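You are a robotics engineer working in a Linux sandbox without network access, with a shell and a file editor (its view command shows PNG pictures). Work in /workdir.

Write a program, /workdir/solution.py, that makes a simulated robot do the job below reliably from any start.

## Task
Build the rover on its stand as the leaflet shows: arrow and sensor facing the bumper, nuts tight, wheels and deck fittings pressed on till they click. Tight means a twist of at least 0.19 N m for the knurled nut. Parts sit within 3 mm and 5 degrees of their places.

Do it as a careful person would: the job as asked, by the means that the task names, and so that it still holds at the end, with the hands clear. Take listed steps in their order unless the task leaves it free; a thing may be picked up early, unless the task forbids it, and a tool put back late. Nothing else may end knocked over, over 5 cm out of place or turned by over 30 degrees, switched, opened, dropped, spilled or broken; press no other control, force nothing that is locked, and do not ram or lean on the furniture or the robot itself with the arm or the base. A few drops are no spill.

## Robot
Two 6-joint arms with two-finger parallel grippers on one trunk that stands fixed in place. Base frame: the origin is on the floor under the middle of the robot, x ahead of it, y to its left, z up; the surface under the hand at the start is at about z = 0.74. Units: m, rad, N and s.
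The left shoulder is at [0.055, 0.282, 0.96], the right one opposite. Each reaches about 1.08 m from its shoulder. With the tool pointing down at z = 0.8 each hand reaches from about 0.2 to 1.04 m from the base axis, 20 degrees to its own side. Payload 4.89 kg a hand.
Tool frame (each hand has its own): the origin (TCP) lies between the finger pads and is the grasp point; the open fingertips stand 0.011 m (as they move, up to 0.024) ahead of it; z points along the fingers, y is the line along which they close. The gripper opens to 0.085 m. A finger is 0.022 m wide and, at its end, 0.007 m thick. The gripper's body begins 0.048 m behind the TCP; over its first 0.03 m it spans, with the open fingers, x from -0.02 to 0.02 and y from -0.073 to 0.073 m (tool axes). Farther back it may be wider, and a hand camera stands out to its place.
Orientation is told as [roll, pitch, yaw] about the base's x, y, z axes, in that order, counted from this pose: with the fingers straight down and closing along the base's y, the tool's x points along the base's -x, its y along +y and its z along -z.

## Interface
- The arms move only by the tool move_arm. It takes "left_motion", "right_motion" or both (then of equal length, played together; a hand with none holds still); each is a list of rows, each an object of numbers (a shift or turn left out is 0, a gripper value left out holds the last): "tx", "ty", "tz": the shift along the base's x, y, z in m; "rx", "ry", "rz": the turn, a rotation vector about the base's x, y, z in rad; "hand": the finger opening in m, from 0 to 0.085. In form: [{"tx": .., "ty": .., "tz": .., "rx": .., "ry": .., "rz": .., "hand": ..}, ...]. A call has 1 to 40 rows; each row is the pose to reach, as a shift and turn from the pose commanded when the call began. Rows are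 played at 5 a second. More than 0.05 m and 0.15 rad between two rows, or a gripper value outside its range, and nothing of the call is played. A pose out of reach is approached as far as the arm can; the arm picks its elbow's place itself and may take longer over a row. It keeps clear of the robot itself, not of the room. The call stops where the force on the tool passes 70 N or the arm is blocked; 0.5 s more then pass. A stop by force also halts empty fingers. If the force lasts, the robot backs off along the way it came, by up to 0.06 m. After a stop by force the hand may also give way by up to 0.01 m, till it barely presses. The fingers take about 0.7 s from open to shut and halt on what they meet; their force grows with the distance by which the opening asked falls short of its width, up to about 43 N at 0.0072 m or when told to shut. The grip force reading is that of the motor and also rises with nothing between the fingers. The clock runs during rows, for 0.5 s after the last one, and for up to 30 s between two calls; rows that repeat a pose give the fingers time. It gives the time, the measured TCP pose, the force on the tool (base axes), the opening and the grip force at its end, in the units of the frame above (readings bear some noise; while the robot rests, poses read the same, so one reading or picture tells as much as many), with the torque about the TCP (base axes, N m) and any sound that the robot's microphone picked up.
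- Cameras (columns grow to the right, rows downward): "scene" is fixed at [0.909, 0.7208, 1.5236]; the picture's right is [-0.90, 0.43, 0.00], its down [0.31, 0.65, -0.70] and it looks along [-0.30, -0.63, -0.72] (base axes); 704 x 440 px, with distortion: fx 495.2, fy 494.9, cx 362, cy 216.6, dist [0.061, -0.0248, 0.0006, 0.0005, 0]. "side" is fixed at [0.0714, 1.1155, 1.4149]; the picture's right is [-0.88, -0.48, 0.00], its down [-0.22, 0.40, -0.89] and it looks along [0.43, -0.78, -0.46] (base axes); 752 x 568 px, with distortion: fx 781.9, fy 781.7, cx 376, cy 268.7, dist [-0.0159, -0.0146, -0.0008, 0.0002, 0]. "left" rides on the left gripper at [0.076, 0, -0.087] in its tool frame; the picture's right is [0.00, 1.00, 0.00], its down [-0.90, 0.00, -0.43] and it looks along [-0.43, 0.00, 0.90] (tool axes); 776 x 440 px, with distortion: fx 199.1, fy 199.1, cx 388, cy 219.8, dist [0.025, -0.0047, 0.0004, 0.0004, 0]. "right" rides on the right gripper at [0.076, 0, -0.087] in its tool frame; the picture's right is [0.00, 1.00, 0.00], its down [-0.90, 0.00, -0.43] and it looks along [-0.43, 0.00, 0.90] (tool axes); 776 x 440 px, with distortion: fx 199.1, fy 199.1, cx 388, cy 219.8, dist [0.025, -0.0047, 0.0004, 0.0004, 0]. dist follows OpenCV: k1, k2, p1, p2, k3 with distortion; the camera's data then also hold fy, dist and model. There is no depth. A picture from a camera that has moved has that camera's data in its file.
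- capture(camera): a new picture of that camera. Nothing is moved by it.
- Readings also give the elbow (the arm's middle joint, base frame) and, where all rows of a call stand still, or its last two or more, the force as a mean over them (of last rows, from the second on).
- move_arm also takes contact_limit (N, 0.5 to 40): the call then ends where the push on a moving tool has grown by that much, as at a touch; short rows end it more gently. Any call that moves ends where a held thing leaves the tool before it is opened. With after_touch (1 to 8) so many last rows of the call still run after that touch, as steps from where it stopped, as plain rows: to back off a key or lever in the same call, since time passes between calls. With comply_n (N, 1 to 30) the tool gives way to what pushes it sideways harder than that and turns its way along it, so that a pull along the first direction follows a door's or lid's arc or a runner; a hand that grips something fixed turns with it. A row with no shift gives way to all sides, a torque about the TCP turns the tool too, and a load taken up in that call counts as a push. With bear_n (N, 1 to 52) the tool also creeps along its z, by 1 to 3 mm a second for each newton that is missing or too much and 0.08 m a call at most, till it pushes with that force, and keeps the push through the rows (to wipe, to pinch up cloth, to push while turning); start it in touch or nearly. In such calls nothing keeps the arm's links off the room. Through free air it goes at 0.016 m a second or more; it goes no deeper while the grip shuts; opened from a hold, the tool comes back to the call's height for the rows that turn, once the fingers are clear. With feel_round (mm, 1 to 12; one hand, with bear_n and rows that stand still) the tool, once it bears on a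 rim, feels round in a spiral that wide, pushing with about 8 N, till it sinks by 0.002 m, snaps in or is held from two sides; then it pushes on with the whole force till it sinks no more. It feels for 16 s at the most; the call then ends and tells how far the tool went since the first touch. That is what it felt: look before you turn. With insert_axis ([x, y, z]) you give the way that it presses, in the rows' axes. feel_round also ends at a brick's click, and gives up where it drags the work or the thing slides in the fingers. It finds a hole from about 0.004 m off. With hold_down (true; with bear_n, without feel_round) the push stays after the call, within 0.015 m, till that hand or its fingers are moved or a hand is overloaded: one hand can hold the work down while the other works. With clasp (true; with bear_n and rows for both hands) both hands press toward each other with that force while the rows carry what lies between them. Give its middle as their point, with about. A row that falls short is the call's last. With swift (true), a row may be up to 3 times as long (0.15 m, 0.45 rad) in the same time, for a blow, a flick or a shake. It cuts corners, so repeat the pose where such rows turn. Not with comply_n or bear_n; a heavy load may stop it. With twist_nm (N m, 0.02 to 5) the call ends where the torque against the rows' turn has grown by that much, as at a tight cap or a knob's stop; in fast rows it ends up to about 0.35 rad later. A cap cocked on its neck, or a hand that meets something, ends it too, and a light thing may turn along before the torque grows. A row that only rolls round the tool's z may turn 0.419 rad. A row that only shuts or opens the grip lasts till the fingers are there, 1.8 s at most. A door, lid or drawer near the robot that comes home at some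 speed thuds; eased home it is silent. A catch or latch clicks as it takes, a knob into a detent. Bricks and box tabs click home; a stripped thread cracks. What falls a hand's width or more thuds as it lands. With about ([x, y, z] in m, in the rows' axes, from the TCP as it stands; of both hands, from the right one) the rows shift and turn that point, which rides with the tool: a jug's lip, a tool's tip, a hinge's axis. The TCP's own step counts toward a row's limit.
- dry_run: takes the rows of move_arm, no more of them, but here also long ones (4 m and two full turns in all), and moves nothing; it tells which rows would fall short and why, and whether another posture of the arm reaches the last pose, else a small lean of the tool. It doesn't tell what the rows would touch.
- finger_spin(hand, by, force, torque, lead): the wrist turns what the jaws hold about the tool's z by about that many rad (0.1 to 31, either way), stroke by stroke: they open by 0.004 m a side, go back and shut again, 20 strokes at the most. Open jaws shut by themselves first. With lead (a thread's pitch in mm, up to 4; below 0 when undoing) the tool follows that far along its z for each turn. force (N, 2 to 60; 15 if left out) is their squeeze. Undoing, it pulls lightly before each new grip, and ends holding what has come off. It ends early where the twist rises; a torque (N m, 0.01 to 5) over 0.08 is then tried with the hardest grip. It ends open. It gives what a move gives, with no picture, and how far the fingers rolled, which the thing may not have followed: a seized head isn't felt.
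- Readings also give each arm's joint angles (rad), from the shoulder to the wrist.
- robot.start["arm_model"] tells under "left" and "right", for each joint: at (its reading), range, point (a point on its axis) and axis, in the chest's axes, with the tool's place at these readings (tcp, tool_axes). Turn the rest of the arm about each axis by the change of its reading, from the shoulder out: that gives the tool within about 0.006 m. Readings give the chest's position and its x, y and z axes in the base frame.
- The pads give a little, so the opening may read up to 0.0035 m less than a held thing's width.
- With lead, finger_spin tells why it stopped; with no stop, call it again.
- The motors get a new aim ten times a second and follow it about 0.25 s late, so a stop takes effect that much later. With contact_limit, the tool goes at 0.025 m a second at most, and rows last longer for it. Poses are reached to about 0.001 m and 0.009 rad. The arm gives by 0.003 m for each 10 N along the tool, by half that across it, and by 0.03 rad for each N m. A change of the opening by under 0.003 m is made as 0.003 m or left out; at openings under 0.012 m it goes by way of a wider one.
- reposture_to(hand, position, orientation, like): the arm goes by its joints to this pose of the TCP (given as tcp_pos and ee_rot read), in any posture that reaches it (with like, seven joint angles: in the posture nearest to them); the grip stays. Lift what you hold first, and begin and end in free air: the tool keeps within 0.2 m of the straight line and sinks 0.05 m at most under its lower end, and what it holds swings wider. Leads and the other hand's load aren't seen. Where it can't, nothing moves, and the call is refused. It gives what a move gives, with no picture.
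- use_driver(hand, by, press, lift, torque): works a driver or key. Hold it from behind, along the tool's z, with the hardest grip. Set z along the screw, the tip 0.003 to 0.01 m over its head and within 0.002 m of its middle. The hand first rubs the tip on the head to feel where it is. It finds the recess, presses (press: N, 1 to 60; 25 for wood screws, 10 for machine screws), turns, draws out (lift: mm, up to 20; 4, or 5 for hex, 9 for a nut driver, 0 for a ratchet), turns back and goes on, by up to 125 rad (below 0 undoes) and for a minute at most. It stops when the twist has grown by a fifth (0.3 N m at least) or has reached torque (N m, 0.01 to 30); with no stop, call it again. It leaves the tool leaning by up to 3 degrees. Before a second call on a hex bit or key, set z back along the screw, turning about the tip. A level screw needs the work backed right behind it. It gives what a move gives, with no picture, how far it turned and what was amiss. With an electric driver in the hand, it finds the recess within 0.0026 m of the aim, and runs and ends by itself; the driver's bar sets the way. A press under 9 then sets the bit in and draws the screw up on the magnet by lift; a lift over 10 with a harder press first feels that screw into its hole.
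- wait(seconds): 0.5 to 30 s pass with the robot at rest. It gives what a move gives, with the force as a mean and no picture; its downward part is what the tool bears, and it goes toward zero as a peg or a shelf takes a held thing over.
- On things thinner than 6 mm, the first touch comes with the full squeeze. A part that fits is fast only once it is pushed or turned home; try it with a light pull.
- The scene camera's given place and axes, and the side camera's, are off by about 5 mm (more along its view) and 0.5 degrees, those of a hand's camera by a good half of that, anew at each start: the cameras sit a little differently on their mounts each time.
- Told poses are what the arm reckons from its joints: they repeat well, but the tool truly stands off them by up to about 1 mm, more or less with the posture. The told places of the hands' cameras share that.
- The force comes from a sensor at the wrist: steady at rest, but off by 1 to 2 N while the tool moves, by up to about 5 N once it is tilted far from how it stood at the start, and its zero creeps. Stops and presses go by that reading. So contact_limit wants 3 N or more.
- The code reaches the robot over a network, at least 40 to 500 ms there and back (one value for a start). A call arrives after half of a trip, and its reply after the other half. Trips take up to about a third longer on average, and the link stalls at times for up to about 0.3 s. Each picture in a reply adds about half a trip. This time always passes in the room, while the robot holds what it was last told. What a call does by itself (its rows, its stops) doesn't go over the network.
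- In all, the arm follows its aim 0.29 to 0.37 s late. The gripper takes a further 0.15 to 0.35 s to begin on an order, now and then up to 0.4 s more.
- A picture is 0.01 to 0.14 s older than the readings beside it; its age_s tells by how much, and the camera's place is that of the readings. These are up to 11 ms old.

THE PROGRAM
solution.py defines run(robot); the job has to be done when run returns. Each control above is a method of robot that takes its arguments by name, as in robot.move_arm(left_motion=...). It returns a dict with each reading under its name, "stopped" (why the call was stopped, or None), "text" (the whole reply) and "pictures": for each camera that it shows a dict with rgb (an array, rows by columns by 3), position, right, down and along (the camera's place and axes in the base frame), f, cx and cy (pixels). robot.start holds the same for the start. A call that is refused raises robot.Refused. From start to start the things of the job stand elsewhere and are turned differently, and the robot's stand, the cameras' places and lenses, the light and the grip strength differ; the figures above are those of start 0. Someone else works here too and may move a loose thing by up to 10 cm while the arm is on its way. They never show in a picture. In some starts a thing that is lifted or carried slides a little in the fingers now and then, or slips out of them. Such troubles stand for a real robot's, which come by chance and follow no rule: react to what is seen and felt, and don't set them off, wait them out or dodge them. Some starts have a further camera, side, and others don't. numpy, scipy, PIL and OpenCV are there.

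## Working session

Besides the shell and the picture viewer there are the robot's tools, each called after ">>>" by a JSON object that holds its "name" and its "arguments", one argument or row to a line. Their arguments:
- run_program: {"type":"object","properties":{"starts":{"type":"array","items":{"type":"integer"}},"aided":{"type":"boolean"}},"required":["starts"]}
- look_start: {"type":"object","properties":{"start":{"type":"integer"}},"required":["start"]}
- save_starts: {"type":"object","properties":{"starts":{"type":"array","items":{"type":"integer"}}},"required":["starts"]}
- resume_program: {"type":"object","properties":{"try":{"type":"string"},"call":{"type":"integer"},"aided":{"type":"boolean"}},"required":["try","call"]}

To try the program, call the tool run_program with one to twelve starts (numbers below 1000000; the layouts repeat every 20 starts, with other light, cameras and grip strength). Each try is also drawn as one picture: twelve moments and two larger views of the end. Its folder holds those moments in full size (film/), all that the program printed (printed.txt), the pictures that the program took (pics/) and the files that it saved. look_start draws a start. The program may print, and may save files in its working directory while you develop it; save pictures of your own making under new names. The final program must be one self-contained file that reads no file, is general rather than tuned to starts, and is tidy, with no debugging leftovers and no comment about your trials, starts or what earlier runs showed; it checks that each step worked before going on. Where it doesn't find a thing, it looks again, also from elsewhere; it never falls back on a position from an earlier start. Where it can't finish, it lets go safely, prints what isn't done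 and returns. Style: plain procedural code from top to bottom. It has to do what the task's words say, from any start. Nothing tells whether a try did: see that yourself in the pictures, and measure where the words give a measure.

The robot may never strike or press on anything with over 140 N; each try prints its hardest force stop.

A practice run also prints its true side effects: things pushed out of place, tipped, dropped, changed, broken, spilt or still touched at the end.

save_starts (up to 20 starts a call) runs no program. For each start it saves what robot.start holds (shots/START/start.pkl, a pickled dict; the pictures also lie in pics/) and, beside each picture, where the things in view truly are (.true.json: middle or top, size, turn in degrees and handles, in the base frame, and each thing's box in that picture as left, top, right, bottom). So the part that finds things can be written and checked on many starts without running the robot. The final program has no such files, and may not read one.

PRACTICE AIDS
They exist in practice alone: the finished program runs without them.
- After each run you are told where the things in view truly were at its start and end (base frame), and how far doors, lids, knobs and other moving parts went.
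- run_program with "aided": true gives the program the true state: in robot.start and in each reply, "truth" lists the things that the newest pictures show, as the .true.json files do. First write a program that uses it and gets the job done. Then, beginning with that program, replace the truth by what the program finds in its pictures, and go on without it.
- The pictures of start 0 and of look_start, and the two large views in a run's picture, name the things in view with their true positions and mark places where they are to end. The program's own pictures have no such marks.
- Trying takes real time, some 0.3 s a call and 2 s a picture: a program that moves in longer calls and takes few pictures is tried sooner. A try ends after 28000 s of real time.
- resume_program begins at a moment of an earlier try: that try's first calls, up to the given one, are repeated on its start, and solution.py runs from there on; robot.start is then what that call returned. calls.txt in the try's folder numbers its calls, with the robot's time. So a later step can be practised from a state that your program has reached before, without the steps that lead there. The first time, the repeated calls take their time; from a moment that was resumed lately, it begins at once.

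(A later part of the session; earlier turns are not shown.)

```bash
cd /workdir && ls && wc -l src/* && cat tools/build.sh
```

```text
__pycache__
dev
pics
runs
shots
solution.py
src
start0
tmp
tools
   87 src/a_head.py
  226 src/b_shapes.py
  150 src/c_arm.py
   76 src/d_pictures.py
  128 src/e_fit.py
  212 src/f_find.py
  172 src/g_room.py
  193 src/h_survey.py
  215 src/i_grasp.py
  216 src/j_handle.py
  193 src/z_run.py
 1868 total
#!/bin/bash
# build.sh: traced build; build.sh final: plain; build.sh STATE.pkl [EXTRA.py]: traced build that resumes from a checkpoint
cd /workdir
if [ "$1" = final ]; then cat src/[a-z]_*.py > solution.py
else cat src/[a-z]_*.py dev/debug.py > solution.py; [ -n "$1" -a "$1" != - ] && echo "RESUME = '$(realpath $1)'" >> solution.py; [ -n "$2" ] && cat $2 >> solution.py; fi
python3 -m py_compile solution.py; wc -l solution.py
```

```bash
cd /workdir && cat src/a_head.py src/b_shapes.py src/c_arm.py
```

```text
from itertools import product

import cv2
import numpy as np
from scipy.linalg import block_diag
from scipy.ndimage import gaussian_filter, maximum_filter
from scipy.spatial.transform import Rotation

MM = 0.001
X, Y, Z = np.eye(3)
TABLE = 0.74
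WOOD = np.array([185, 152, 108])

# The materials' colours in hundredths: how often each brightness of SHADES comes up, the redness and the
# yellowness at that brightness, and the spread of these two. "floor" is the bench and the card trays.
SHADES = (3.0, 3.6, 4.1, 4.5, 4.9, 5.25, 5.6)
COLOURS = {
    "floor": [(0, 1, 10, 34, 41, 9, 1), (26, 31, 25, 23, 21, 13, 3), (17, 50, 42, 37, 35, 25, 6), (4, 7)],
    "black": [(35, 45, 16, 4, 0, 0, 0), (13, 12, 7, 6, 6, 5, 4), (12, 12, 6, 6, 7, 6, 4), (7, 11)],
    "grey": [(8, 12, 25, 33, 20, 2, 0), (8, 7, 7, 6, 4, 3, 2), (8, 7, 7, 5, 2, 1, 0), (6, 10)],
    "white": [(0, 0, 7, 22, 20, 38, 13), (10, 10, 16, 17, 9, 5, 0), (14, 22, 28, 29, 13, 7, -2), (4, 6)],
    "steel": [(0, 3, 8, 19, 38, 22, 10), (8, 10, 12, 15, 9, 4, 1), (12, 20, 25, 26, 13, 5, 1), (5, 7)],
    "red": [(3, 17, 44, 30, 5, 1, 0), (91, 136, 124, 100, 56, 30, 10), (-3, 14, 17, 9, 4, 2, 1), (16, 6)],
    "yellow": [(1, 8, 13, 19, 48, 10, 1), (45, 41, 30, 26, 16, 11, 2), (21, 92, 136, 134, 114, 55, 10), (4, 20)],
    "brass": [(0, 10, 45, 25, 8, 9, 3), (68, 55, 41, 35, 21, 11, 0), (33, 88, 121, 105, 83, 69, 2), (5, 17)],
    "orange": [(0, 4, 24, 52, 15, 4, 1), (79, 81, 76, 61, 44, 29, 5), (57, 75, 122, 140, 72, 32, 10), (6, 20)],
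    "green": [(2, 13, 50, 27, 5, 2, 1), (-50, -79, -64, -25, -12, 0, 1), (40, 70, 63, 52, 32, 15, 10), (25, 12)],
    "teal": [(3, 15, 39, 37, 6, 0, 0), (-35, -88, -115, -106, -46, -20, -5), (21, 12, 5, 3, 6, 4, 3), (20, 5)],
    "blue": [(5, 10, 11, 36, 25, 10, 3), (-10, -23, -37, -60, -35, -7, -2), (-25, -48, -62, -71, -49, -20, -5), (13, 11)],
}
FLOOR = 0


# ---------------------------------------------------------------- poses (4 x 4 matrices)

def pose(at=(0, 0, 0), turn=(0, 0, 0)):
    """Pose from a place and either a rotation vector or a rotation matrix."""
    out = np.eye(4)
    out[:3, :3] = turn if np.ndim(turn) == 2 else Rotation.from_rotvec(turn).as_matrix()
    out[:3, 3] = at
    return out


def inverse(frame):
    return pose(-frame[:3, :3].T @ frame[:3, 3], frame[:3, :3].T)


def apply(frame, points):
    return np.asarray(points) @ frame[:3, :3].T + frame[:3, 3]


def shifted(frame, by):
    return pose(frame[:3, 3] + by, frame[:3, :3])


def nudged(frame, step):
    """The frame shifted by step[:3] and turned about its own origin by step[3:], in base axes."""
    return pose(frame[:3, 3] + step[:3], (Rotation.from_rotvec(step[3:]) * Rotation.from_matrix(frame[:3, :3])).as_matrix())


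def turn_about(point, turn):
    """The pose that turns things about a point by a rotation vector."""
    return pose(point, turn) @ pose(-np.asarray(point))


def step_between(start, end):
    turn = Rotation.from_matrix(end[:3, :3] @ start[:3, :3].T).as_rotvec()
    return np.r_[end[:3, 3] - start[:3, 3], turn]


def length(vector):
    return float(np.linalg.norm(vector))


def unit(vectors):
    return vectors / np.maximum(np.linalg.norm(vectors, axis=-1, keepdims=True), 1e-12)


def angle(a, b):
    return float(np.arccos(np.clip(unit(a) @ unit(b), -1, 1)))


def turn_between(a, b):
    """The rotation vector of the shortest turn from one direction to another."""
    return unit(np.cross(a, b) + 1e-12 * X) * angle(a, b)


# ---------------------------------------------------------------- shapes (given in mm)

def solid(colour, low, high, is_round=False):
    """A convex solid between two rings of corners: its planes and its edges."""
    low, high = np.array(low, float) * MM, np.array(high, float) * MM
    n = len(low)
    this, following = np.arange(n), np.roll(np.arange(n), -1)
    middle = (low.mean(0) + high.mean(0)) / 2
    cap = np.cross(low[1] - low[0], low[2] - low[1])
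    normals = unit(np.vstack([np.cross(low[following] - low, high - low), cap, cap]))
    anchors = np.vstack([low, low[0], high[0]])
    normals *= np.sign(((anchors - middle) * normals).sum(1))[:, None]
    return {"colour": list(COLOURS).index(colour), "normals": normals, "offsets": (normals * anchors).sum(1),
            "corners": np.vstack([low, high]),
            "starts": np.vstack([low, high, low[following]]),
            "ends": np.vstack([low[following], high[following], high[following]]),
            "faces": np.c_[np.tile(this, 3), np.r_[np.full(n, n), np.full(n, n + 1), following]],
            "smooth": np.r_[np.zeros(2 * n, bool), np.full(n, is_round)]}


def prism(colour, outline, span, axis=2, is_round=False, taper=1.0):
    """An outline drawn out along one axis; the outline's coordinates are the two next axes."""
    outline = np.array(outline, float)
    centre = outline.mean(0)
    rings = [np.roll(np.c_[centre + (outline - centre) * scale, np.full(len(outline), level)], axis - 2, 1)
             for scale, level in zip((1.0, taper), span)]
    return solid(colour, *rings, is_round)


def box(colour, *spans):
    """A box from three spans; a single number stands for a span of that much to either side."""
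    x, y, z = [(-span, span) if np.isscalar(span) else span for span in spans]
    return prism(colour, [(x[0], y[0]), (x[1], y[0]), (x[1], y[1]), (x[0], y[1])], z)


def rod(colour, radius, span, at=(0, 0), axis=2, end_radius=None):
    turns = np.linspace(0, 2 * np.pi, 12 if radius < 5 else 20 if radius < 15 else 36, endpoint=False)
    outline = at + np.c_[np.cos(turns), np.sin(turns)] * radius / np.cos(turns[1] / 2) ** 0.5
    return prism(colour, outline, span, axis, True, (end_radius or radius) / radius)


def placed(part, frame):
    """A solid carried into another frame."""
    normals = part["normals"] @ frame[:3, :3].T
    return dict(part, normals=normals, offsets=part["offsets"] + normals @ frame[:3, 3],
                **{key: apply(frame, part[key]) for key in ("corners", "starts", "ends")})


def depths(shape, points):
    """How far each point lies outside each solid of the shape (below 0: inside)."""
    return np.maximum.reduceat(points @ shape["normals"].T - shape["offsets"], shape["first"], 1)


def skin_points(part, spacing):
    """Points spread over the faces of one solid, with their normals."""
    points, normals = [], []
    for normal, offset in zip(part["normals"], part["offsets"]):
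        corners = part["corners"][np.abs(part["corners"] @ normal - offset) < 1e-6]
        along = unit(corners[1] - corners[0])
        axes = np.array([along, np.cross(normal, along)])
        flat = corners @ axes.T
        lines = []
        for low, high in zip(flat.min(0), flat.max(0)):
            count = int((high - low) / spacing + 0.5) or 1
            lines.append(low + (high - low) * (np.arange(count) + 0.5) / count)
        grid = np.stack(np.meshgrid(*lines), -1).reshape(-1, 2) @ axes + normal * offset
        grid = grid[(grid @ part["normals"].T - part["offsets"]).max(1) < 1e-6]
        points.append(grid)
        normals.append(np.tile(normal, (len(grid), 1)))
    return np.vstack(points), np.vstack(normals)


def make_shape(solids, spacing=2.0):
    """Join solids into one shape with points on its edges and on its skin."""
    def joined(key):
        return np.concatenate([part[key] for part in solids])

    first = np.cumsum([0] + [len(part["offsets"]) for part in solids])[:-1]
    starts, runs = joined("starts"), joined("ends") - joined("starts")
    counts = np.maximum(1, np.round(np.linalg.norm(runs, axis=1) / (spacing * MM))).astype(int)
    edge = np.repeat(np.arange(len(starts)), counts)
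    share = np.concatenate([(np.arange(count) + 0.5) / count for count in counts])
    corners = joined("corners")
    centre = (corners.min(0) + corners.max(0)) / 2
    shape = {"solids": solids, "normals": joined("normals"), "offsets": joined("offsets"), "first": first,
             "colours": np.array([part["colour"] for part in solids]), "corners": corners, "centre": centre,
             "radius": np.linalg.norm(corners - centre, axis=1).max(), "spacing": spacing * MM,
             "edge points": starts[edge] + runs[edge] * share[:, None], "edge ways": unit(runs)[edge],
             "edge faces": np.vstack([part["faces"] + at for part, at in zip(solids, first)])[edge],
             "edge smooth": joined("smooth")[edge],
             "edge solid": np.repeat(np.arange(len(solids)), [len(part["starts"]) for part in solids])[edge]}
    skins = [skin_points(part, 1.5 * spacing * MM) for part in solids]
    points, normals = (np.vstack(column) for column in zip(*skins))
    colours = np.repeat(shape["colours"], [len(skin[0]) for skin in skins])
    outer = depths(shape, points + normals * 0.02 * MM).min(1) > 0
    shape.update({"skin": points[outer], "skin normals": normals[outer], "skin colours": colours[outer]})
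    return shape


def cast(shape, origins, ways):
    """Where rays first meet the shape (in lengths of their ways; inf for a miss), and on which solid."""
    slope = ways @ shape["normals"].T
    slope[np.abs(slope) < 1e-12] = 1e-12
    reach = (shape["offsets"] - origins @ shape["normals"].T) / slope
    enter = np.maximum.reduceat(np.where(slope < 0, reach, -np.inf), shape["first"], -1)
    leave = np.minimum.reduceat(np.where(slope > 0, reach, np.inf), shape["first"], -1)
    enter[(enter > leave) | (leave < 0)] = np.inf
    return enter.min(-1), enter.argmin(-1)


def chassis_solids():
    """Chassis on its stand. Origin: top middle of the plate; x points away from the bumper."""
    solids = [box("red", 88, 55.2, (-3, 0)), box("black", (-98.7, -88), 49, (4, 15.2)),
              box("red", (-88, -85.4), 45, (0, 12)), box("black", 88.6, 41.7, (-25, -3))]
    for end in (1, -1):
        axle, post = end * 53.5, (end * 78, 0)
        solids += [rod("steel", 6, (0, 27), post), rod("steel", 3, (27, 41.3), post),
                   rod("steel", 3, (41.3, 44.5), post, end_radius=2),
                   box("red", (axle - 16.5, axle + 16.5), 2.8, (0, 11)),
                   box("red", (end * 16.7, end * 19.3), 10, (0, 6)),
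                   box("red", 10, (end * 36, end * 38.6), (0, 6)),
                   box("black", 15.2, (end * 55.3, end * 61.2), (-25, 0))]
        for side in (1, -1):
            solids.append(box("red", (axle - 16.4, axle + 16.4), (side * 53.3, side * 55.8), (0, 7.8)))
            solids += [box("red", (axle + wall * 13.8, axle + wall * 16.4), (side * 29, side * 53.3), (0, 7.8))
                       for wall in (1, -1)]
    return solids


def deck_solids():
    """Origin: middle of the top face; the arrow points along -x."""
    face = (-0.5, 0.05)
    return [box("white", 88.1, 28.1, (-8, 0)), prism("red", [(-53.4, -10), (-53.4, 10), (-64.7, 0)], face),
            rod("black", 3.2, face, (78, 0)), rod("black", 3.2, face, (-78, 0)),
            rod("black", 2.9, face, (44, 17)), rod("black", 4.9, face, (44, -15)),
            box("black", (12.7, 17.3), 7.9, face), box("black", (-13.3, -8.7), 15.9, face),
            box("black", (-45, -35), 5, face)]


def bin_solids():
    """The bin beside the trays, with its cloth."""
    return [box("grey", 158, (side * 119, side * 124), (0, 85)) for side in (1, -1)] + [
        box("grey", (end * 153, end * 158), 124, (0, 85)) for end in (1, -1)] + [
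        box("grey", 153, 119, (0, 3)), rod("blue", 90, (3, 62), (-5, 10), end_radius=70)]


SHAPES = {
    "chassis": make_shape(chassis_solids(), 3),
    "deck": make_shape(deck_solids()),
    "bin": make_shape(bin_solids(), 8),
    # In the bin's frame: the walls beside and behind it, and room for the folds of its cloth.
    "walls": make_shape([box("floor", (-900, 300), (-250, -124), (0, 900)), box("blue", 110, 100, (0, 110)),
                         box("floor", (200, 300), (-250, 1200), (0, 900))], 200),
    "leaflet": make_shape([prism("white", [(0, 0), (257, 148.5), (256.5, 149.4), (0, 1)], (-210, 210), axis=1)], 10),
    # Trays: the origin lies between the outer faces of the two gearboxes; y points the shafts' way.
    "left tray": make_shape([box("floor", (-92.5, 167), (-70, 230), (-8.7, 0))], 6),
    "right tray": make_shape([box("floor", (-167, 92.5), (-70, 230), (-8.7, 0)),
                              box("floor", (-149.5, -101.5), (-55, 215.5), (0, 9))], 6),
    # Motor and wheel: y is the axle, pointing away from the rover.
    "motor": make_shape([box("yellow", 12.65, (-21.2, 0), 12.65), rod("steel", 12.6, (-43.6, -21.2), axis=1),
                         rod("black", 12.3, (-47.5, -43.6), axis=1), rod("brass", 4.1, (0, 7.6), axis=1),
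                         rod("steel", 2.3, (7.6, 17), axis=1), rod("steel", 2.3, (17, 20), axis=1, end_radius=1)]),
    "wheel": make_shape([rod("black", 27.85, (-8.3, 8.3), axis=1), rod("white", 18.8, (-8.8, 8.8), axis=1),
                         rod("blue", 8.9, (8.8, 10), axis=1), rod("black", 2.7, (-8.85, -8), axis=1)], 3),
    "battery": make_shape([box("blue", 15.4, 34.3, 11.9)], 3),
    "nut": make_shape([rod("brass", 12.4, (-1.9, 7.5)), rod("brass", 5.7, (-7.5, -1.9)),
                       rod("black", 3.3, (-7.55, 7.55))], 1.5),
    # Deck fittings: the origin comes to lie on the deck's top, z points up.
    "board": make_shape([box("black", 18.1, 24.1, (0, 11.2)), box("green", 18.1, 24.1, (11.2, 12.8)),
                         box("steel", (-5.8, 6.2), (11.5, 24.8), (12.8, 18.8)),
                         box("black", (-5.9, 6.5), (-9, 3.4), (12.8, 13.8)),
                         rod("steel", 2.8, (12.8, 17.7), (-9.7, -16.8)), rod("steel", 2.8, (12.8, 17.7), (-2.6, -16.8)),
                         box("black", (11, 15), 7.5, (-7.2, 0)), box("black", (-15, -11), 15.5, (-7.2, 0))]),
    "sensor": make_shape([box("teal", 7.75, 7.75, (0, 42.3)), box("teal", (-5.6, 8.4), 22.5, (42.3, 64.9)),
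                          box("teal", 4.7, 4.7, (-7.2, 0))]
                         + [rod(colour, radius, span, (side * 12, 53.6), axis=0) for side in (1, -1)
                            for colour, radius, span in (("steel", 8, (-13.9, -5.6)), ("black", 6.3, (-14, -13)))]),
    "antenna": make_shape([rod("black", 6.3, (0, 24)), rod("black", 3.8, (24, 78.5), end_radius=2.6),
                           rod("black", 2.7, (-7.2, 0))]),
    "beacon": make_shape([rod("black", 4.4, (-7.2, 0)), rod("black", 9.3, (0, 5.2)), rod("orange", 9.05, (5.2, 22.5)),
                          rod("orange", 9.05, (22.5, 25.7), end_radius=7),
                          rod("orange", 7, (25.7, 27.8), end_radius=3)], 1.5),
}

# The turns that leave a part looking the same: their axis and their number.
SYMMETRY = {"motor": (Y, 4), "battery": (Z, 2), "wheel": (Y, 360), "nut": (Z, 360), "antenna": (Z, 360), "beacon": (Z, 360)}


def twins(kind, at):
    """All the poses in which a part looks as it does in this one."""
    axis, count = SYMMETRY.get(kind, (Z, 1))
    return at @ np.array([pose(turn=axis * 2 * np.pi * number / count) for number in range(count)])


def nearest_twin(kind, at, like):
    options = twins(kind, at)
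    return options[np.argmax((options[:, :3, :3] * like[:3, :3]).sum((1, 2)))]


def fingertip(opening):
    """How far the fingertips stand ahead of the TCP; the fingers swing forward as they shut."""
    return np.sqrt(0.0575 ** 2 - (opening / 2 - 0.0055) ** 2) - 0.033


def gripper_shape(opening, whole=True):
    """The gripper in its tool frame; not whole: only what its own camera can see."""
    key = ("gripper", round(opening / MM), whole)
    if key not in SHAPES:
        half, tip = key[1] / 2, fingertip(opening) / MM
        knuckle = (63 + min(7, half * 0.3), -64 - half * 0.61)
        solids = [prism("black", [(-30, -48), (30, -48), (42, -80), (36, -97), (-36, -97), (-42, -80)], (-19, 19), 0)]
        for side in (1, -1):
            link = [(half + 2, tip - 38), (half + 13.5, tip - 38), (half + 32, tip - 47),
                    (knuckle[0], knuckle[1] + 4), (knuckle[0] - 4, knuckle[1] - 6), (8, -85)]
            link = cv2.convexHull(np.float32(link) * np.float32([side, 1]))[:, 0]
            solids += [box("black", 11, (side * half, side * (half + 7)), (tip - 38, tip)),
                       box("black", 11, (side * (half + 7), side * (half + 13.5)), (tip - 40, tip - 6.5)),
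                       prism("black", link, (-19, 19), 0)]
        solids.append(rod("black", 38, (-170, -97)))
        if whole:
            solids += [box("black", (62, 99), 22, (-118, -81)), box("black", (35, 70), 10, (-128, -100)),
                       box("black", (-56, -30), 22, (-123, -81)), rod("black", 42, (-240, -170))]
        SHAPES[key] = make_shape(solids, 4)
    return SHAPES[key]


# ---------------------------------------------------------------- moving the arms

HANDS = {"left": 1, "right": -1}
OTHER = {"left": "right", "right": "left"}
DOWN = np.diag([-1.0, 1.0, -1.0])
CAMERA_MOUNT = pose((0.0763, 0, -0.0868), unit(np.array([[0, 1, 0], [-0.9028, 0, -0.4301], [-0.4301, 0, 0.9028]])).T)
OPEN = 0.085


def upright(at, spin=0.0, lean=(0, 0, 0)):
    """A tool pose: fingers down, spun about the vertical, then leaned by a rotation vector."""
    return pose(at, (Rotation.from_rotvec(lean) * Rotation.from_rotvec(Z * spin)).as_matrix() @ DOWN)


def read_tool(job, hand):
    reply = job["reply"]
    turn = Rotation.from_euler("xyz", reply[hand + "_ee_rot"]).as_matrix() @ DOWN
    return pose(reply[hand + "_tcp_pos"], turn)


def read_force(job, hand):
    return np.array(job["reply"][hand + "_force"])


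def read_opening(job, hand):
    return job["reply"][hand + "_opening"]


def arm_frames(model, joints):
    """Points and axes of the joints, and the tool's pose, for these joint angles."""
    carried, points, axes = pose(model["chest"]), [], []
    for point, axis, change in zip(model["point"], model["axis"], joints - model["at"]):
        points.append(apply(carried, point))
        axes.append(carried[:3, :3] @ axis)
        turn = cv2.Rodrigues(axis * change)[0]
        carried = carried @ pose(point - turn @ point, turn)
    return np.array(points), np.array(axes), carried @ pose(model["tcp"], model["tool_axes"].T)


def solve_joints(model, goal, joints):
    """Joint angles near the given ones that bring the tool to the goal, or None."""
    for _ in range(12):
        points, axes, tool = arm_frames(model, joints)
        error = step_between(tool, goal)
        if length(error) < 1e-3:
            free = model["range"][:, 1] > model["range"][:, 0]
            room = np.minimum(joints - model["range"][:, 0], model["range"][:, 1] - joints)
            bent = 0.2 < joints[3] < 2.65 and abs(np.sin(joints[5])) > 0.3
            return joints if bent and room[free].min() > 0.04 else None
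        jacobian = np.c_[np.cross(axes, tool[:3, 3] - points), axes].T
        step = jacobian.T @ np.linalg.solve(jacobian @ jacobian.T + 1e-5 * np.eye(6), error)
        joints = joints + step * min(1.0, 0.6 / np.abs(step).max())
    return None


def spin_and_lean(model, tool):
    """Undo upright(); the spin is counted the way round that the wrist can follow."""
    lean = turn_between(-Z, tool[:3, 2])
    level = Rotation.from_rotvec(-lean).as_matrix() @ tool[:3, :3] @ DOWN
    out = tool[:3, 3] - 0.24 * tool[:3, 2] - model["point"][0]
    bearing = np.arctan2(out[1], out[0]) + np.sign(model["point"][0, 1]) * 0.135 / length(out[:2])
    unrolled = np.cross((-np.sin(bearing), np.cos(bearing), 0), tool[:3, 2]) @ tool[:3, :3]
    guess = bearing + np.arctan2(unrolled[1], unrolled[0])
    return guess + (np.arctan2(level[1, 0], level[0, 0]) - guess + np.pi) % (2 * np.pi) - np.pi, lean


def way_between(model, start, goal, stride=0.045, turn_stride=0.13):
    """Evenly spaced tool poses along the straight way to the goal, the goal included."""
    ends = [np.hstack([tool[:3, 3], *spin_and_lean(model, tool)]) for tool in (start, goal)]
    change = ends[1] - ends[0]
    count = int(max(length(change[:3]) / stride, (abs(change[3]) + length(change[4:])) / turn_stride)) + 1
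    stages = [ends[0] + change * (i + 1) / count for i in range(count)]
    return [upright(stage[:3], stage[3], stage[4:]) for stage in stages]


def joints_at(job, hand, goal):
    """The arm's joint angles at a tool pose, or None if it is out of reach."""
    model = job[hand]["model"]
    joints = model["at"]
    for tool in way_between(model, arm_frames(model, joints)[2], goal, 0.4, 1.0):
        joints = solve_joints(model, tool, joints) if joints is not None else None
    return joints


def rows_for(aim, tools):
    return [dict(zip(("tx", "ty", "tz", "rx", "ry", "rz"), map(float, step_between(aim, tool)))) for tool in tools]


def call(job, control, **arguments):
    """Run one control of the robot, keep its readings and count the clicks it heard."""
    try:
        reply = getattr(job["robot"], control)(**arguments)
    except job["robot"].Refused as refusal:
        print(f"The robot refused {control}: {refusal}")
        reply = {"stopped": "refused", "text": ""}
    job["reply"] = {**job["reply"], **reply}
    for line in reply["text"].splitlines():
        if line.startswith("heard"):
            job["clicks"] += line.count("snap") + line.count("click") - line.count("pop")
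    return job["reply"]


def correct_aim(job, hand):
    """Keep the record of the commanded pose true to where the unloaded tool stands."""
    error = step_between(job[hand]["aim"], read_tool(job, hand))
    is_off = length(error[:3]) > 1.8 * MM or length(error[3:]) > 0.012
    job[hand]["aim"] = nudged(job[hand]["aim"], error * (1.0 if is_off else 0.25))
    return not is_off


def play(job, hand, tools, opening=None, **options):
    """Lead the tool through these poses. Returns False if it was stopped on the way."""
    arm = job[hand]
    while tools:
        rows = rows_for(arm["aim"], tools[:40])
        count = next((i for i, row in enumerate(rows) if length([row["rx"], row["ry"], row["rz"]]) > 2.4), len(rows))
        if opening is not None:
            rows[0]["hand"], opening = float(opening), None
        start, arm["aim"] = arm["aim"], tools[count - 1]
        if call(job, "move_arm", **{hand + "_motion": rows[:count]}, **options)["stopped"]:
            line, tool = unit(arm["aim"][:3, 3] - start[:3, 3]), read_tool(job, hand)
            on_line = shifted(start, line * ((tool[:3, 3] - start[:3, 3]) @ line))
            near = np.abs(step_between(on_line, tool)).max() < 0.01
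            arm["aim"] = on_line if near else tool
            return False
        tools = tools[count:]
    return True


def move(job, hand, goal, opening=None, stride=0.045):
    """Go straight to a pose in free air. Returns whether the tool is there."""
    for _ in range(3):
        if not play(job, hand, way_between(job[hand]["model"], job[hand]["aim"], goal, stride), opening):
            return False
        if correct_aim(job, hand):
            return True
        if "out of reach" in job["reply"]["text"]:
            break
    return False


def slide(job, hand, goal, stride, **options):
    """Go straight to a pose slowly, where the tool may touch something. Returns False if stopped."""
    return play(job, hand, way_between(job[hand]["model"], job[hand]["aim"], goal, stride), **options)


def set_fingers(job, hand, opening):
    call(job, "move_arm", **{hand + "_motion": [{"hand": float(min(opening, OPEN))}]})
```

```bash
cd /workdir && cat src/d_pictures.py src/e_fit.py src/f_find.py
```

```text
# ---------------------------------------------------------------- pictures

def likeness_table():
    """For each of 64 x 64 x 64 colours, how well it goes with each material (log odds; 0 at the best)."""
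    red, green, blue = np.log(np.mgrid[2:256:4, 2:256:4, 2:256:4] + 16.0)
    brightness, densities = (red + green + blue) / 3, []
    for *curves, spread in COLOURS.values():
        share, redness, yellowness = (np.interp(brightness, SHADES, curve) for curve in curves)
        off = ((100 * (red - green) - redness) / spread[0]) ** 2 + ((100 * (green - blue) - yellowness) / spread[1]) ** 2
        densities.append(0.0003 + (share + 0.1) / np.prod(spread) / (1 + off / 6) ** 4)
    return np.float32(np.log(np.stack(densities, -1) / np.max(densities, 0)[..., None]))


LIKENESS = likeness_table()


def colour_likeness(rgb):
    cell = np.clip(rgb / 4, 0, 63).astype(int)
    return LIKENESS[cell[..., 0], cell[..., 1], cell[..., 2]]


def colours_at(view, pixels):
    """The picture's colours at a grid of pixels, with the camera's colour cast taken out."""
    return cv2.remap(view["image"], np.float32(pixels), None, cv2.INTER_CUBIC) * view["balance"]


def project(view, points):
    """Pixels of points that are given in the camera's axes."""
    lens = view["lens"]
    k1, k2, p1, p2 = lens.get("dist", (0, 0, 0, 0))[:4]
    depth = np.maximum(points[..., 2], 1e-3)
    x, y = points[..., 0] / depth, points[..., 1] / depth
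    square = np.minimum(x * x + y * y, 6)
    bulge = 1 + square * (k1 + k2 * square)
    return np.stack([lens["cx"] + lens["f"] * (x * bulge + 2 * p1 * x * y + p2 * (square + 2 * x * x)),
                     lens["cy"] + lens.get("fy", lens["f"]) * (y * bulge + 2 * p2 * x * y + p1 * (square + 2 * y * y))], -1)


def in_picture(view, points):
    pixels = project(view, points)
    return (points[..., 2] > 0.03) & (pixels > 6).all(-1) & (pixels < np.array(view["image"].shape[1::-1]) - 7).all(-1)


def camera_pose(job, view):
    arm = job[view["hand"]]
    return shifted(view["told"] @ arm["mount"], arm["shift"])


def tool_pose(job, view):
    return shifted(view["told"] @ inverse(CAMERA_MOUNT), job[view["hand"]]["shift"])


def own_gripper(job, view):
    return {"shape": gripper_shape(view["opening"], whole=False), "pose": tool_pose(job, view)}


def make_view(job, hand, picture):
    axes = Rotation.from_matrix(np.array([picture["right"], picture["down"], picture["along"]]).T).as_matrix()
    return {"hand": hand, "told": pose(picture["position"], axes), "opening": read_opening(job, hand),
            "lens": picture, "balance": job[hand]["balance"],
            "image": cv2.GaussianBlur(np.float32(picture["rgb"]), (0, 0), 0.6)}


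def balance_colours(job, hand, views):
    """Set a camera's colour balance by the bench, which fills most of the space in front of the robot."""
    bench = np.stack(np.mgrid[0.4:0.85:0.01, -0.35:0.45:0.01, TABLE:TABLE + 1], -1).reshape(-1, 3)
    colours = []
    for view in views:
        points = apply(inverse(camera_pose(job, view)), bench)
        columns, rows = project(view, points[in_picture(view, points) & (points[:, 1] < 0)]).astype(int).T
        colours.append(view["image"][rows, columns])
    red, green, blue = np.vstack(colours).T + 1
    wood = (red > green) & (green > blue) & (red < 2.5 * blue) & (green > np.median(green))
    job[hand]["balance"][:] = WOOD / np.median([red[wood], green[wood], blue[wood]], axis=1)


# ---------------------------------------------------------------- fitting a shape to the edges in pictures

def without(things, *left_out):
    return [thing for thing in things if not any(thing is other for other in left_out)]


def nearest_hit(things, origin, ways):
    """Where rays from one point first meet any of the things, and the colour they meet there."""
    reach, colour = np.full(len(ways), np.inf), np.full(len(ways), FLOOR)
    directions = unit(ways)
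    for thing in things:
        shape, local = thing["shape"], inverse(thing["pose"])
        out = apply(thing["pose"], shape["centre"]) - origin
        near = np.flatnonzero(out @ out - np.maximum(directions @ out, 0) ** 2 < shape["radius"] ** 2)
        if len(near):
            hit, solids = cast(shape, apply(local, origin), ways[near] @ local[:3, :3].T)
            first = hit < reach[near]
            reach[near[first]], colour[near[first]] = hit[first], shape["colours"][solids[first]]
    return reach, colour


def visible_edges(job, thing, view, others):
    """The edge points of a thing that a view should show, with the colours on their two sides."""
    shape, camera = thing["shape"], camera_pose(job, view)
    eye = apply(inverse(thing["pose"]), camera[:3, 3])
    facing = (shape["normals"] @ eye > shape["offsets"])[shape["edge faces"]]
    chosen = np.flatnonzero(np.where(shape["edge smooth"], facing[:, 0] != facing[:, 1], facing.any(1)))
    chosen = chosen[in_picture(view, apply(inverse(camera) @ thing["pose"], shape["edge points"][chosen]))]
    rays = shape["edge points"][chosen] - eye
    aside = unit(np.cross(rays, shape["edge ways"][chosen])) * 0.25 * MM
    rays = np.vstack([rays + aside, rays - aside])
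    reach, solids = cast(shape, eye, rays)
    other_reach, other_colour = nearest_hit(others + [own_gripper(job, view)], camera[:3, 3],
                                            rays @ thing["pose"][:3, :3].T)
    colours = np.where(reach < other_reach + 0.01, shape["colours"][solids], other_colour).reshape(2, -1)
    own = (np.isfinite(reach) & (solids == np.tile(shape["edge solid"][chosen], 2))).reshape(2, -1)
    clear = own.any(0) & (np.minimum(reach, other_reach).reshape(2, -1).min(0) > 0.975)
    return {"chosen": chosen[clear], "colours": colours[:, clear], "own": own[:, clear]}


def edge_errors(job, thing, view, edges, reach):
    """Look across each edge for its image, up to reach pixels away.

    Returns the points, their errors in pixels, how these change as the points move, and their weights.
    """
    shape, to_camera = thing["shape"], inverse(camera_pose(job, view))
    points = apply(thing["pose"], shape["edge points"][edges["chosen"]])
    ways = shape["edge ways"][edges["chosen"]] @ thing["pose"][:3, :3].T
    pixels = project(view, apply(to_camera, points))
    slopes = np.stack([project(view, apply(to_camera, points + axis * 1e-5)) - pixels for axis in (X, Y, Z)], -1) / 1e-5
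    along = np.einsum("nij,nj->ni", slopes, ways)
    stretch = np.linalg.norm(along, axis=1) * shape["spacing"]
    along = unit(along)
    across = np.c_[along[:, 1], -along[:, 0]]
    side = np.cross(points - inverse(to_camera)[:3, 3], ways)
    across *= np.sign(np.einsum("ni,nij,nj->n", across, slopes, side))[:, None]

    offsets = np.arange(-reach - 2, reach + 2.01, 0.25)
    line = pixels[:, None] + across[:, None] * offsets[:, None]
    profile = sum(colours_at(view, line + along[:, None] * shift) for shift in (-0.7, 0, 0.7)) / 3
    contrast = np.linalg.norm(profile[:, 10:-4] - profile[:, 4:-10], axis=2)
    low, middle, high = contrast[:, :-2], contrast[:, 1:-1], contrast[:, 2:]
    likeness = colour_likeness(profile)
    rows = np.arange(len(points))
    first, second = (likeness[rows, :, colours] for colours in edges["colours"])
    after, before = np.s_[:, 16:], np.s_[:, :-16]
    differ = edges["colours"][0] != edges["colours"][1]
    agreement = np.where(differ[:, None], (first - second)[after] - (first - second)[before] - 2,
                         np.minimum(first[after], first[before]) + 2)
    agreement = 1 / (1 + np.exp(-np.clip(agreement, -20, 20)))
    strength = np.clip((middle - 6) / 20, 0, 1) * agreement * ((middle >= low) & (middle >= high))
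    best = (strength * middle ** 0.5 * np.exp(-(offsets[8:-8] / reach) ** 2)).argmax(1)
    low, middle, high = low[rows, best], middle[rows, best], high[rows, best]
    errors = offsets[8:-8][best] + 0.25 * np.clip((low - high) / (2 * (low - 2 * middle + high) - 1e-9), -1, 1)
    worth = np.minimum(stretch / 2, 1) * np.where(differ, 1, 0.5 if reach < 2.5 else 0.05)
    return {"points": points, "errors": errors, "slopes": np.einsum("ni,nij->nj", across, slopes),
            "weights": worth * strength[rows, best] / (1 + (2.5 * errors / reach) ** 2) ** 2,
            "expected": worth * differ, "found": strength[rows, best] * np.exp(-errors ** 2 / 2)}


def pose_slopes(terms, about):
    return np.c_[terms["slopes"], np.cross(terms["points"] - about, terms["slopes"])]


def firmness(leeway, axes=np.eye(3)):
    """How firmly a pose is known, from how far it may be off along and about three axes."""
    scale = np.kron(np.eye(2), axes.T) / np.array(leeway)[:, None]
    return scale.T @ scale


def fit_edges(job, things, firm, views, others, reaches=(3, 2, 1.5), hand=None):
    """Move things onto their edges in the views, and with them the camera of a hand if one is named.

    firm gives the firmness of each thing and then of the camera. Returns the share of each outline that was found.
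    """
    prior = block_diag(*firm)
    moved = np.zeros(len(prior))
    for reach in reaches:
        seen = [(number, view, visible_edges(job, thing, view, without(things, thing) + others))
                for number, thing in enumerate(things) for view in views]
        for _ in range(2):
            matrix, vector, found, expected = prior.copy(), -prior @ moved, np.zeros(len(things)), np.full(len(things), 3.0)
            for number, view, edges in seen:
                if len(edges["chosen"]):
                    terms, camera = edge_errors(job, things[number], view, edges, reach), camera_pose(job, view)
                    slopes = np.zeros((len(terms["errors"]), len(prior)))
                    slopes[:, 6 * number:6 * number + 6] = pose_slopes(terms, things[number]["pose"][:3, 3])
                    if view["hand"] == hand:
                        slopes[:, -6:] = -pose_slopes(terms, camera[:3, 3]) @ np.kron(np.eye(2), camera[:3, :3])
                    matrix += slopes.T @ (slopes * terms["weights"][:, None])
                    vector += slopes.T @ (terms["errors"] * terms["weights"])
                    found[number] += terms["found"] @ terms["expected"]
                    expected[number] += terms["expected"].sum()
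            steps = np.linalg.solve(matrix, vector).reshape(-1, 6)
            moved += steps.ravel()
            for thing, step in zip(things, steps):
                thing["pose"] = nudged(thing["pose"], step)
            if hand:
                job[hand]["mount"] = job[hand]["mount"] @ pose(steps[-1, :3], steps[-1, 3:])
    return found / expected


def fit_camera(job, hand, things, views):
    """Find how a hand's camera really sits, from its views of things at rest out of many directions."""
    firm = [firmness([0.01] * 3 + [0.1] * 3)] * (len(things) + 1)
    fit_edges(job, things, firm, [view for view in views if view["hand"] == hand], [], (6, 5, 3, 2, 1.5), hand)


# ---------------------------------------------------------------- finding things

# What to look for: the telling colours, the width of their patch, the sides that may be up, the least match that counts.
ANY_SIDE = [Z, -Z, X, -X, Y, -Y]
LOOKS = {
    "chassis": ("red", 0.1, [Z], 0.65),
    "rover": ("red", 0.1, [Z], 0.65),
    "leaflet": ("white", 0.15, [Z], 0.4),
    "bin": ("blue", 0.15, [Z], 0.4),
    "deck": ("white", 0.05, [Z], 0.8),
    "motor": ("yellow", 0.02, [Z, Y], 0.6),
    "wheel": ("black", 0.03, [Z, Y, -Y], 0.6),
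    "battery": ("blue", 0.03, [Z, X, Y], 0.7),
    "sensor": ("teal", 0.02, ANY_SIDE, 0.55),
    "board": ("green black", 0.03, ANY_SIDE, 0.55),
    "beacon": ("orange", 0.016, [Z, X, X + Z], 0.6),
    "nut": ("brass", 0.02, [Z, -Z, X, X + Z], 0.6),
    "antenna": ("black", 0.008, [Z, X], 0.55),
}
STANDING = ("chassis", "rover", "leaflet", "bin")


def make_thing(kind, at):
    return {"kind": kind, "shape": SHAPES[kind], "pose": at, "times laid": 0}


def centre_of(thing):
    return apply(thing["pose"], thing["shape"]["centre"])


def views_of(job, views, thing, count):
    """The views that show a thing best: near ones with much of it in sight, from differing directions."""
    skin, options = thing["shape"]["skin"], []
    points = apply(thing["pose"], skin[::len(skin) // 30 + 1])
    for view in views:
        camera = camera_pose(job, view)
        rays = points - camera[:3, 3]
        shown = in_picture(view, rays @ camera[:3, :3]) & (nearest_hit([own_gripper(job, view)], camera[:3, 3], rays)[0] > 1)
        if shown.mean() > 0.3:
            options.append((view, rays.mean(0), shown.mean() ** 3))
    chosen = []
    while options and len(chosen) < count:
        merits = [min([angle(ray, other[1]) + 0.1 for other in chosen] + [0.6]) * share / (ray @ ray)
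                  for _, ray, share in options]
        chosen.append(options.pop(int(np.argmax(merits))))
    return [view for view, _, _ in chosen]


def make_patch(job, view, centre, radius, others):
    """A small picture round a point: what each material gains there over what is known to lie behind."""
    camera = camera_pose(job, view)
    out = centre - camera[:3, 3]
    right = unit(np.cross(camera[:3, 1], out))
    frame = pose(camera[:3, 3], np.c_[right, np.cross(unit(out), right), unit(out)])
    half = min(radius / length(out), 1.2)
    size = int(np.clip(2.4 * half * view["lens"]["f"], 24, 96))
    steps = ((np.arange(size) + 0.5) / size * 2 - 1) * half
    rays = np.stack([*np.meshgrid(steps, steps), np.ones((size, size))], -1) @ frame[:3, :3].T
    likeness = colour_likeness(colours_at(view, project(view, rays @ camera[:3, :3]))).reshape(size * size, -1)
    depth, known = nearest_hit(others + [own_gripper(job, view)], camera[:3, 3], rays.reshape(-1, 3))
    expected = np.maximum(likeness[np.arange(len(known)), known], likeness[:, FLOOR])
    depth[~in_picture(view, rays.reshape(-1, 3) @ camera[:3, :3])] = 0
    return {"from base": inverse(frame), "scale": size / half / 2, "size": size, "depth": depth,
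            "gain": np.clip(likeness - np.maximum(expected, -4)[:, None], -3, 3) / 3}


def colour_match(shape, poses, patches):
    """For each pose, how well the colours in the patches bear it out: 1 at the best, below 0 for not at all."""
    stride = len(shape["skin"]) // 400 + 1
    skin, normals, colours = (shape[key][::stride] for key in ("skin", "skin normals", "skin colours"))
    total = np.zeros(len(poses))
    for patch in patches:
        seen = np.float32(patch["from base"] @ poses)
        points = seen[:, :3, :3] @ np.float32(skin.T) + seen[:, :3, 3:]
        facing = np.float32(unit(-np.einsum("nij,ni->nj", seen[:, :3, :3], seen[:, :3, 3]))) @ np.float32(normals.T)
        cell = points[:, :2] * (patch["scale"] / points[:, 2:]) + patch["size"] / 2
        cell = np.clip(cell, 0, patch["size"] - 1).astype(np.int32)
        cell = cell[:, 1] * patch["size"] + cell[:, 0]
        shown = (facing > 0) & (points[:, 2] < patch["depth"][cell] + 4 * MM)
        total += (patch["gain"][cell, colours] * facing * shown).sum(1)
    sunk = np.maximum(TABLE - 3 * MM - (poses[:, 2, :3] @ skin.T).min(1) - poses[:, 2, 3], 0)
    return total * 4 / len(skin) / max(len(patches), 1) - sunk / 0.03


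def resting(kind, centre, up, yaw):
    """The pose of a thing with its middle at a point and one of its own directions pointing up."""
    turn = (Rotation.from_rotvec(Z * yaw) * Rotation.from_rotvec(turn_between(up, Z))).as_matrix()
    return pose(centre - turn @ SHAPES[kind]["centre"], turn)


def set_on_table(kind, at):
    return shifted(at, Z * (TABLE - apply(at, SHAPES[kind]["corners"])[:, 2].min()))


def climb(job, shape, poses, patches, spread, rounds, axes=np.eye(3)):
    """Improve poses by random trials that spread along and about the axes; each round keeps so many of them."""
    scores = colour_match(shape, poses, patches)
    for number, count in enumerate(rounds):
        poses, tries = poses[np.argsort(-scores)[:count]], min(400 // count, 50)
        trials = np.repeat(poses, tries, 0)
        steps = job["random"].normal(size=(len(trials), 6)) * spread * 0.12 ** (number / (len(rounds) - 1))
        steps[::tries] = 0
        centres = trials[:, :3, :3] @ shape["centre"] + trials[:, :3, 3] + steps[:, :3] @ axes.T
        trials[:, :3, :3] = Rotation.from_rotvec(steps[:, 3:] @ axes.T).as_matrix() @ trials[:, :3, :3]
        trials[:, :3, 3] = centres - trials[:, :3, :3] @ shape["centre"]
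        scores = colour_match(shape, trials, patches).reshape(-1, tries)
        poses, scores = trials[np.arange(len(poses)) * tries + scores.argmax(1)], scores.max(1)
    return poses[np.argsort(-scores)]


def refined(job, thing, views, others, patches, leeway, axes=np.eye(3)):
    """A thing fitted to its edges, with its "match" to the views: about 1 for a good one."""
    fit = dict(thing)
    outline, = fit_edges(job, [fit], [firmness(leeway, axes)], views, others)
    return dict(fit, match=outline + colour_match(fit["shape"], fit["pose"][None], patches)[0] / 2)


def patches_round(job, thing, views, others):
    return [make_patch(job, view, centre_of(thing), 1.3 * thing["shape"]["radius"] + 0.015, others) for view in views]


def best_fit(job, guess, views, others):
    """The best fit of a thing near a guessed pose, whichever way it lies."""
    kind, shape, centre = guess["kind"], guess["shape"], centre_of(guess)
    views = views_of(job, views, guess, 5)
    patches = patches_round(job, guess, views, others)
    stride, tip = 2.5 * MM + 0.08 * shape["radius"], 0.05 if kind == "deck" else 0.25
    spread, leeway = np.array([stride, stride, stride, tip, tip, 0.2]), [0.005] * 3 + [0.3] * 3
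    if kind in STANDING:
        spread[2:5], leeway = 0, [0.01, 0.01, 0.001, 0.002, 0.002, 0.2]
    yaws = np.linspace(-0.4, 0.4, 9) if kind == "leaflet" else np.arange(24) * np.pi / 12
    poses = [resting(kind, centre + job["random"].normal(size=3) * spread[:3] / 2, up, yaw)
             for up in LOOKS[kind][2] for yaw in yaws]
    poses = climb(job, shape, np.array(poses), patches, spread, (40, 24, 14, 9, 6, 4, 3, 3, 2))
    starts = [guess["pose"]] if "match" in guess else []
    least = max(0.12, 0.6 * colour_match(shape, poses, patches)[0])
    if least > 0.12:
        half_turns = [turn_about(shape["centre"], axis * np.pi) for axis in (X, Y, Z)]
        turned = [at for at in poses[0] @ half_turns if kind != "leaflet" and (at[2, 2] > 0 or tip > 0.1 and spread[2])]
        turned = [climb(job, shape, at[None], patches, spread / 2, (1,) * 6)[0] for at in turned]
        starts += [at for at in [*poses, *turned] if colour_match(shape, at[None], patches)[0] > least]
    if kind == "battery":
        starts = [at if at[2, 2] > 0 else at @ pose(turn=Y * np.pi) for at in starts]
    fits = [refined(job, dict(guess, pose=at), views, others, patches, leeway) for at in starts]
    return max(fits, key=lambda fit: fit["match"] - 0.08 * (kind == "nut" and fit["pose"][2, 2] < -0.5),
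               default=dict(guess, match=0))


def is_found(fit):
    return fit["match"] > LOOKS[fit["kind"]][3]


def colour_map(job, views, others, colours, grid):
    """For each point of a grid, the share of the views that show one of the colours there, other than on a known thing."""
    total, count = np.zeros(grid.shape[:2]), np.full(grid.shape[:2], 1.0)
    colours = [list(COLOURS).index(colour) for colour in colours.split()]
    for view in views:
        camera = camera_pose(job, view)
        points = apply(inverse(camera), grid)
        weight = (in_picture(view, points) & (points[..., 1] < 0.07 * points[..., 2])) / (points ** 2).sum(-1)
        likeness = colour_likeness(colours_at(view, project(view, points)))
        own = likeness[..., colours].max(-1)
        marked = (weight > 0) & (own > likeness[..., FLOOR]) & (own > -5)
        depth, known = nearest_hit(others, camera[:3, 3], grid[marked] - camera[:3, 3])
        gain = own[marked] - np.maximum(likeness[marked, known], likeness[marked, FLOOR])
        total[marked] += weight[marked] * np.clip(gain / 3, 0, 1) * np.exp(own[marked] / 2) * (depth > 0.97)
        count += weight
    return total / count


def level_grid(middle, half, height, pitch):
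    x, y = np.meshgrid(np.arange(-half[0], half[0], pitch), np.arange(-half[1], half[1], pitch), indexing="ij")
    return np.stack([middle[0] + x, middle[1] + y, np.full(x.shape, TABLE + height)], -1)


def likely_spots(job, kind, views, others, middle, half):
    """Points in an area where a patch of the kind's colour and size lies, the likeliest first."""
    colours, width = LOOKS[kind][:2]
    pitch, spots = max(3 * MM, width / 10), []
    standing_height = centre_of(make_thing(kind, set_on_table(kind, np.eye(4))))[2] - TABLE
    for height in (standing_height,) if kind in STANDING else (0.018, 0.042, 0.068):
        grid = level_grid(middle, half, height, pitch)
        share = colour_map(job, views, others, colours, grid)
        merit = gaussian_filter(share, 0.3 * width / pitch) - gaussian_filter(share, width / pitch)
        peaks = (merit == maximum_filter(merit, int(1.5 * width / pitch))) & (merit > 0.03)
        peaks[peaks] = gaps(others, grid[peaks]) > -4 * MM
        spots += zip(merit[peaks], grid[peaks])
    chosen = []
    for _, point in sorted(spots, key=lambda spot: -spot[0]):
        if all(length(point - other) > 0.03 for other in chosen):
            chosen.append(point)
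    return chosen


def find(job, kind, views, others, middle, half, count=1):
    """Up to count things of a kind in an area, besides the others that are known; the surest first."""
    found, misses, apart = [], 0, max(0.7 * SHAPES[kind]["radius"], 0.02)

    def is_new(point):
        return all(length((point - centre_of(thing))[:2]) > apart for thing in found)

    for spot in filter(is_new, likely_spots(job, kind, views, others, middle, half)):
        fit = best_fit(job, make_thing(kind, resting(kind, spot, Z, 0)), views, others)
        if is_found(fit) and is_new(centre_of(fit)):
            found.append(fit)
        else:
            misses += 1
        if misses > count + 8 or sum(thing["match"] > LOOKS[kind][3] + 0.25 for thing in found) >= count:
            break
    return sorted(found, key=lambda thing: -thing["match"])[:count]
```

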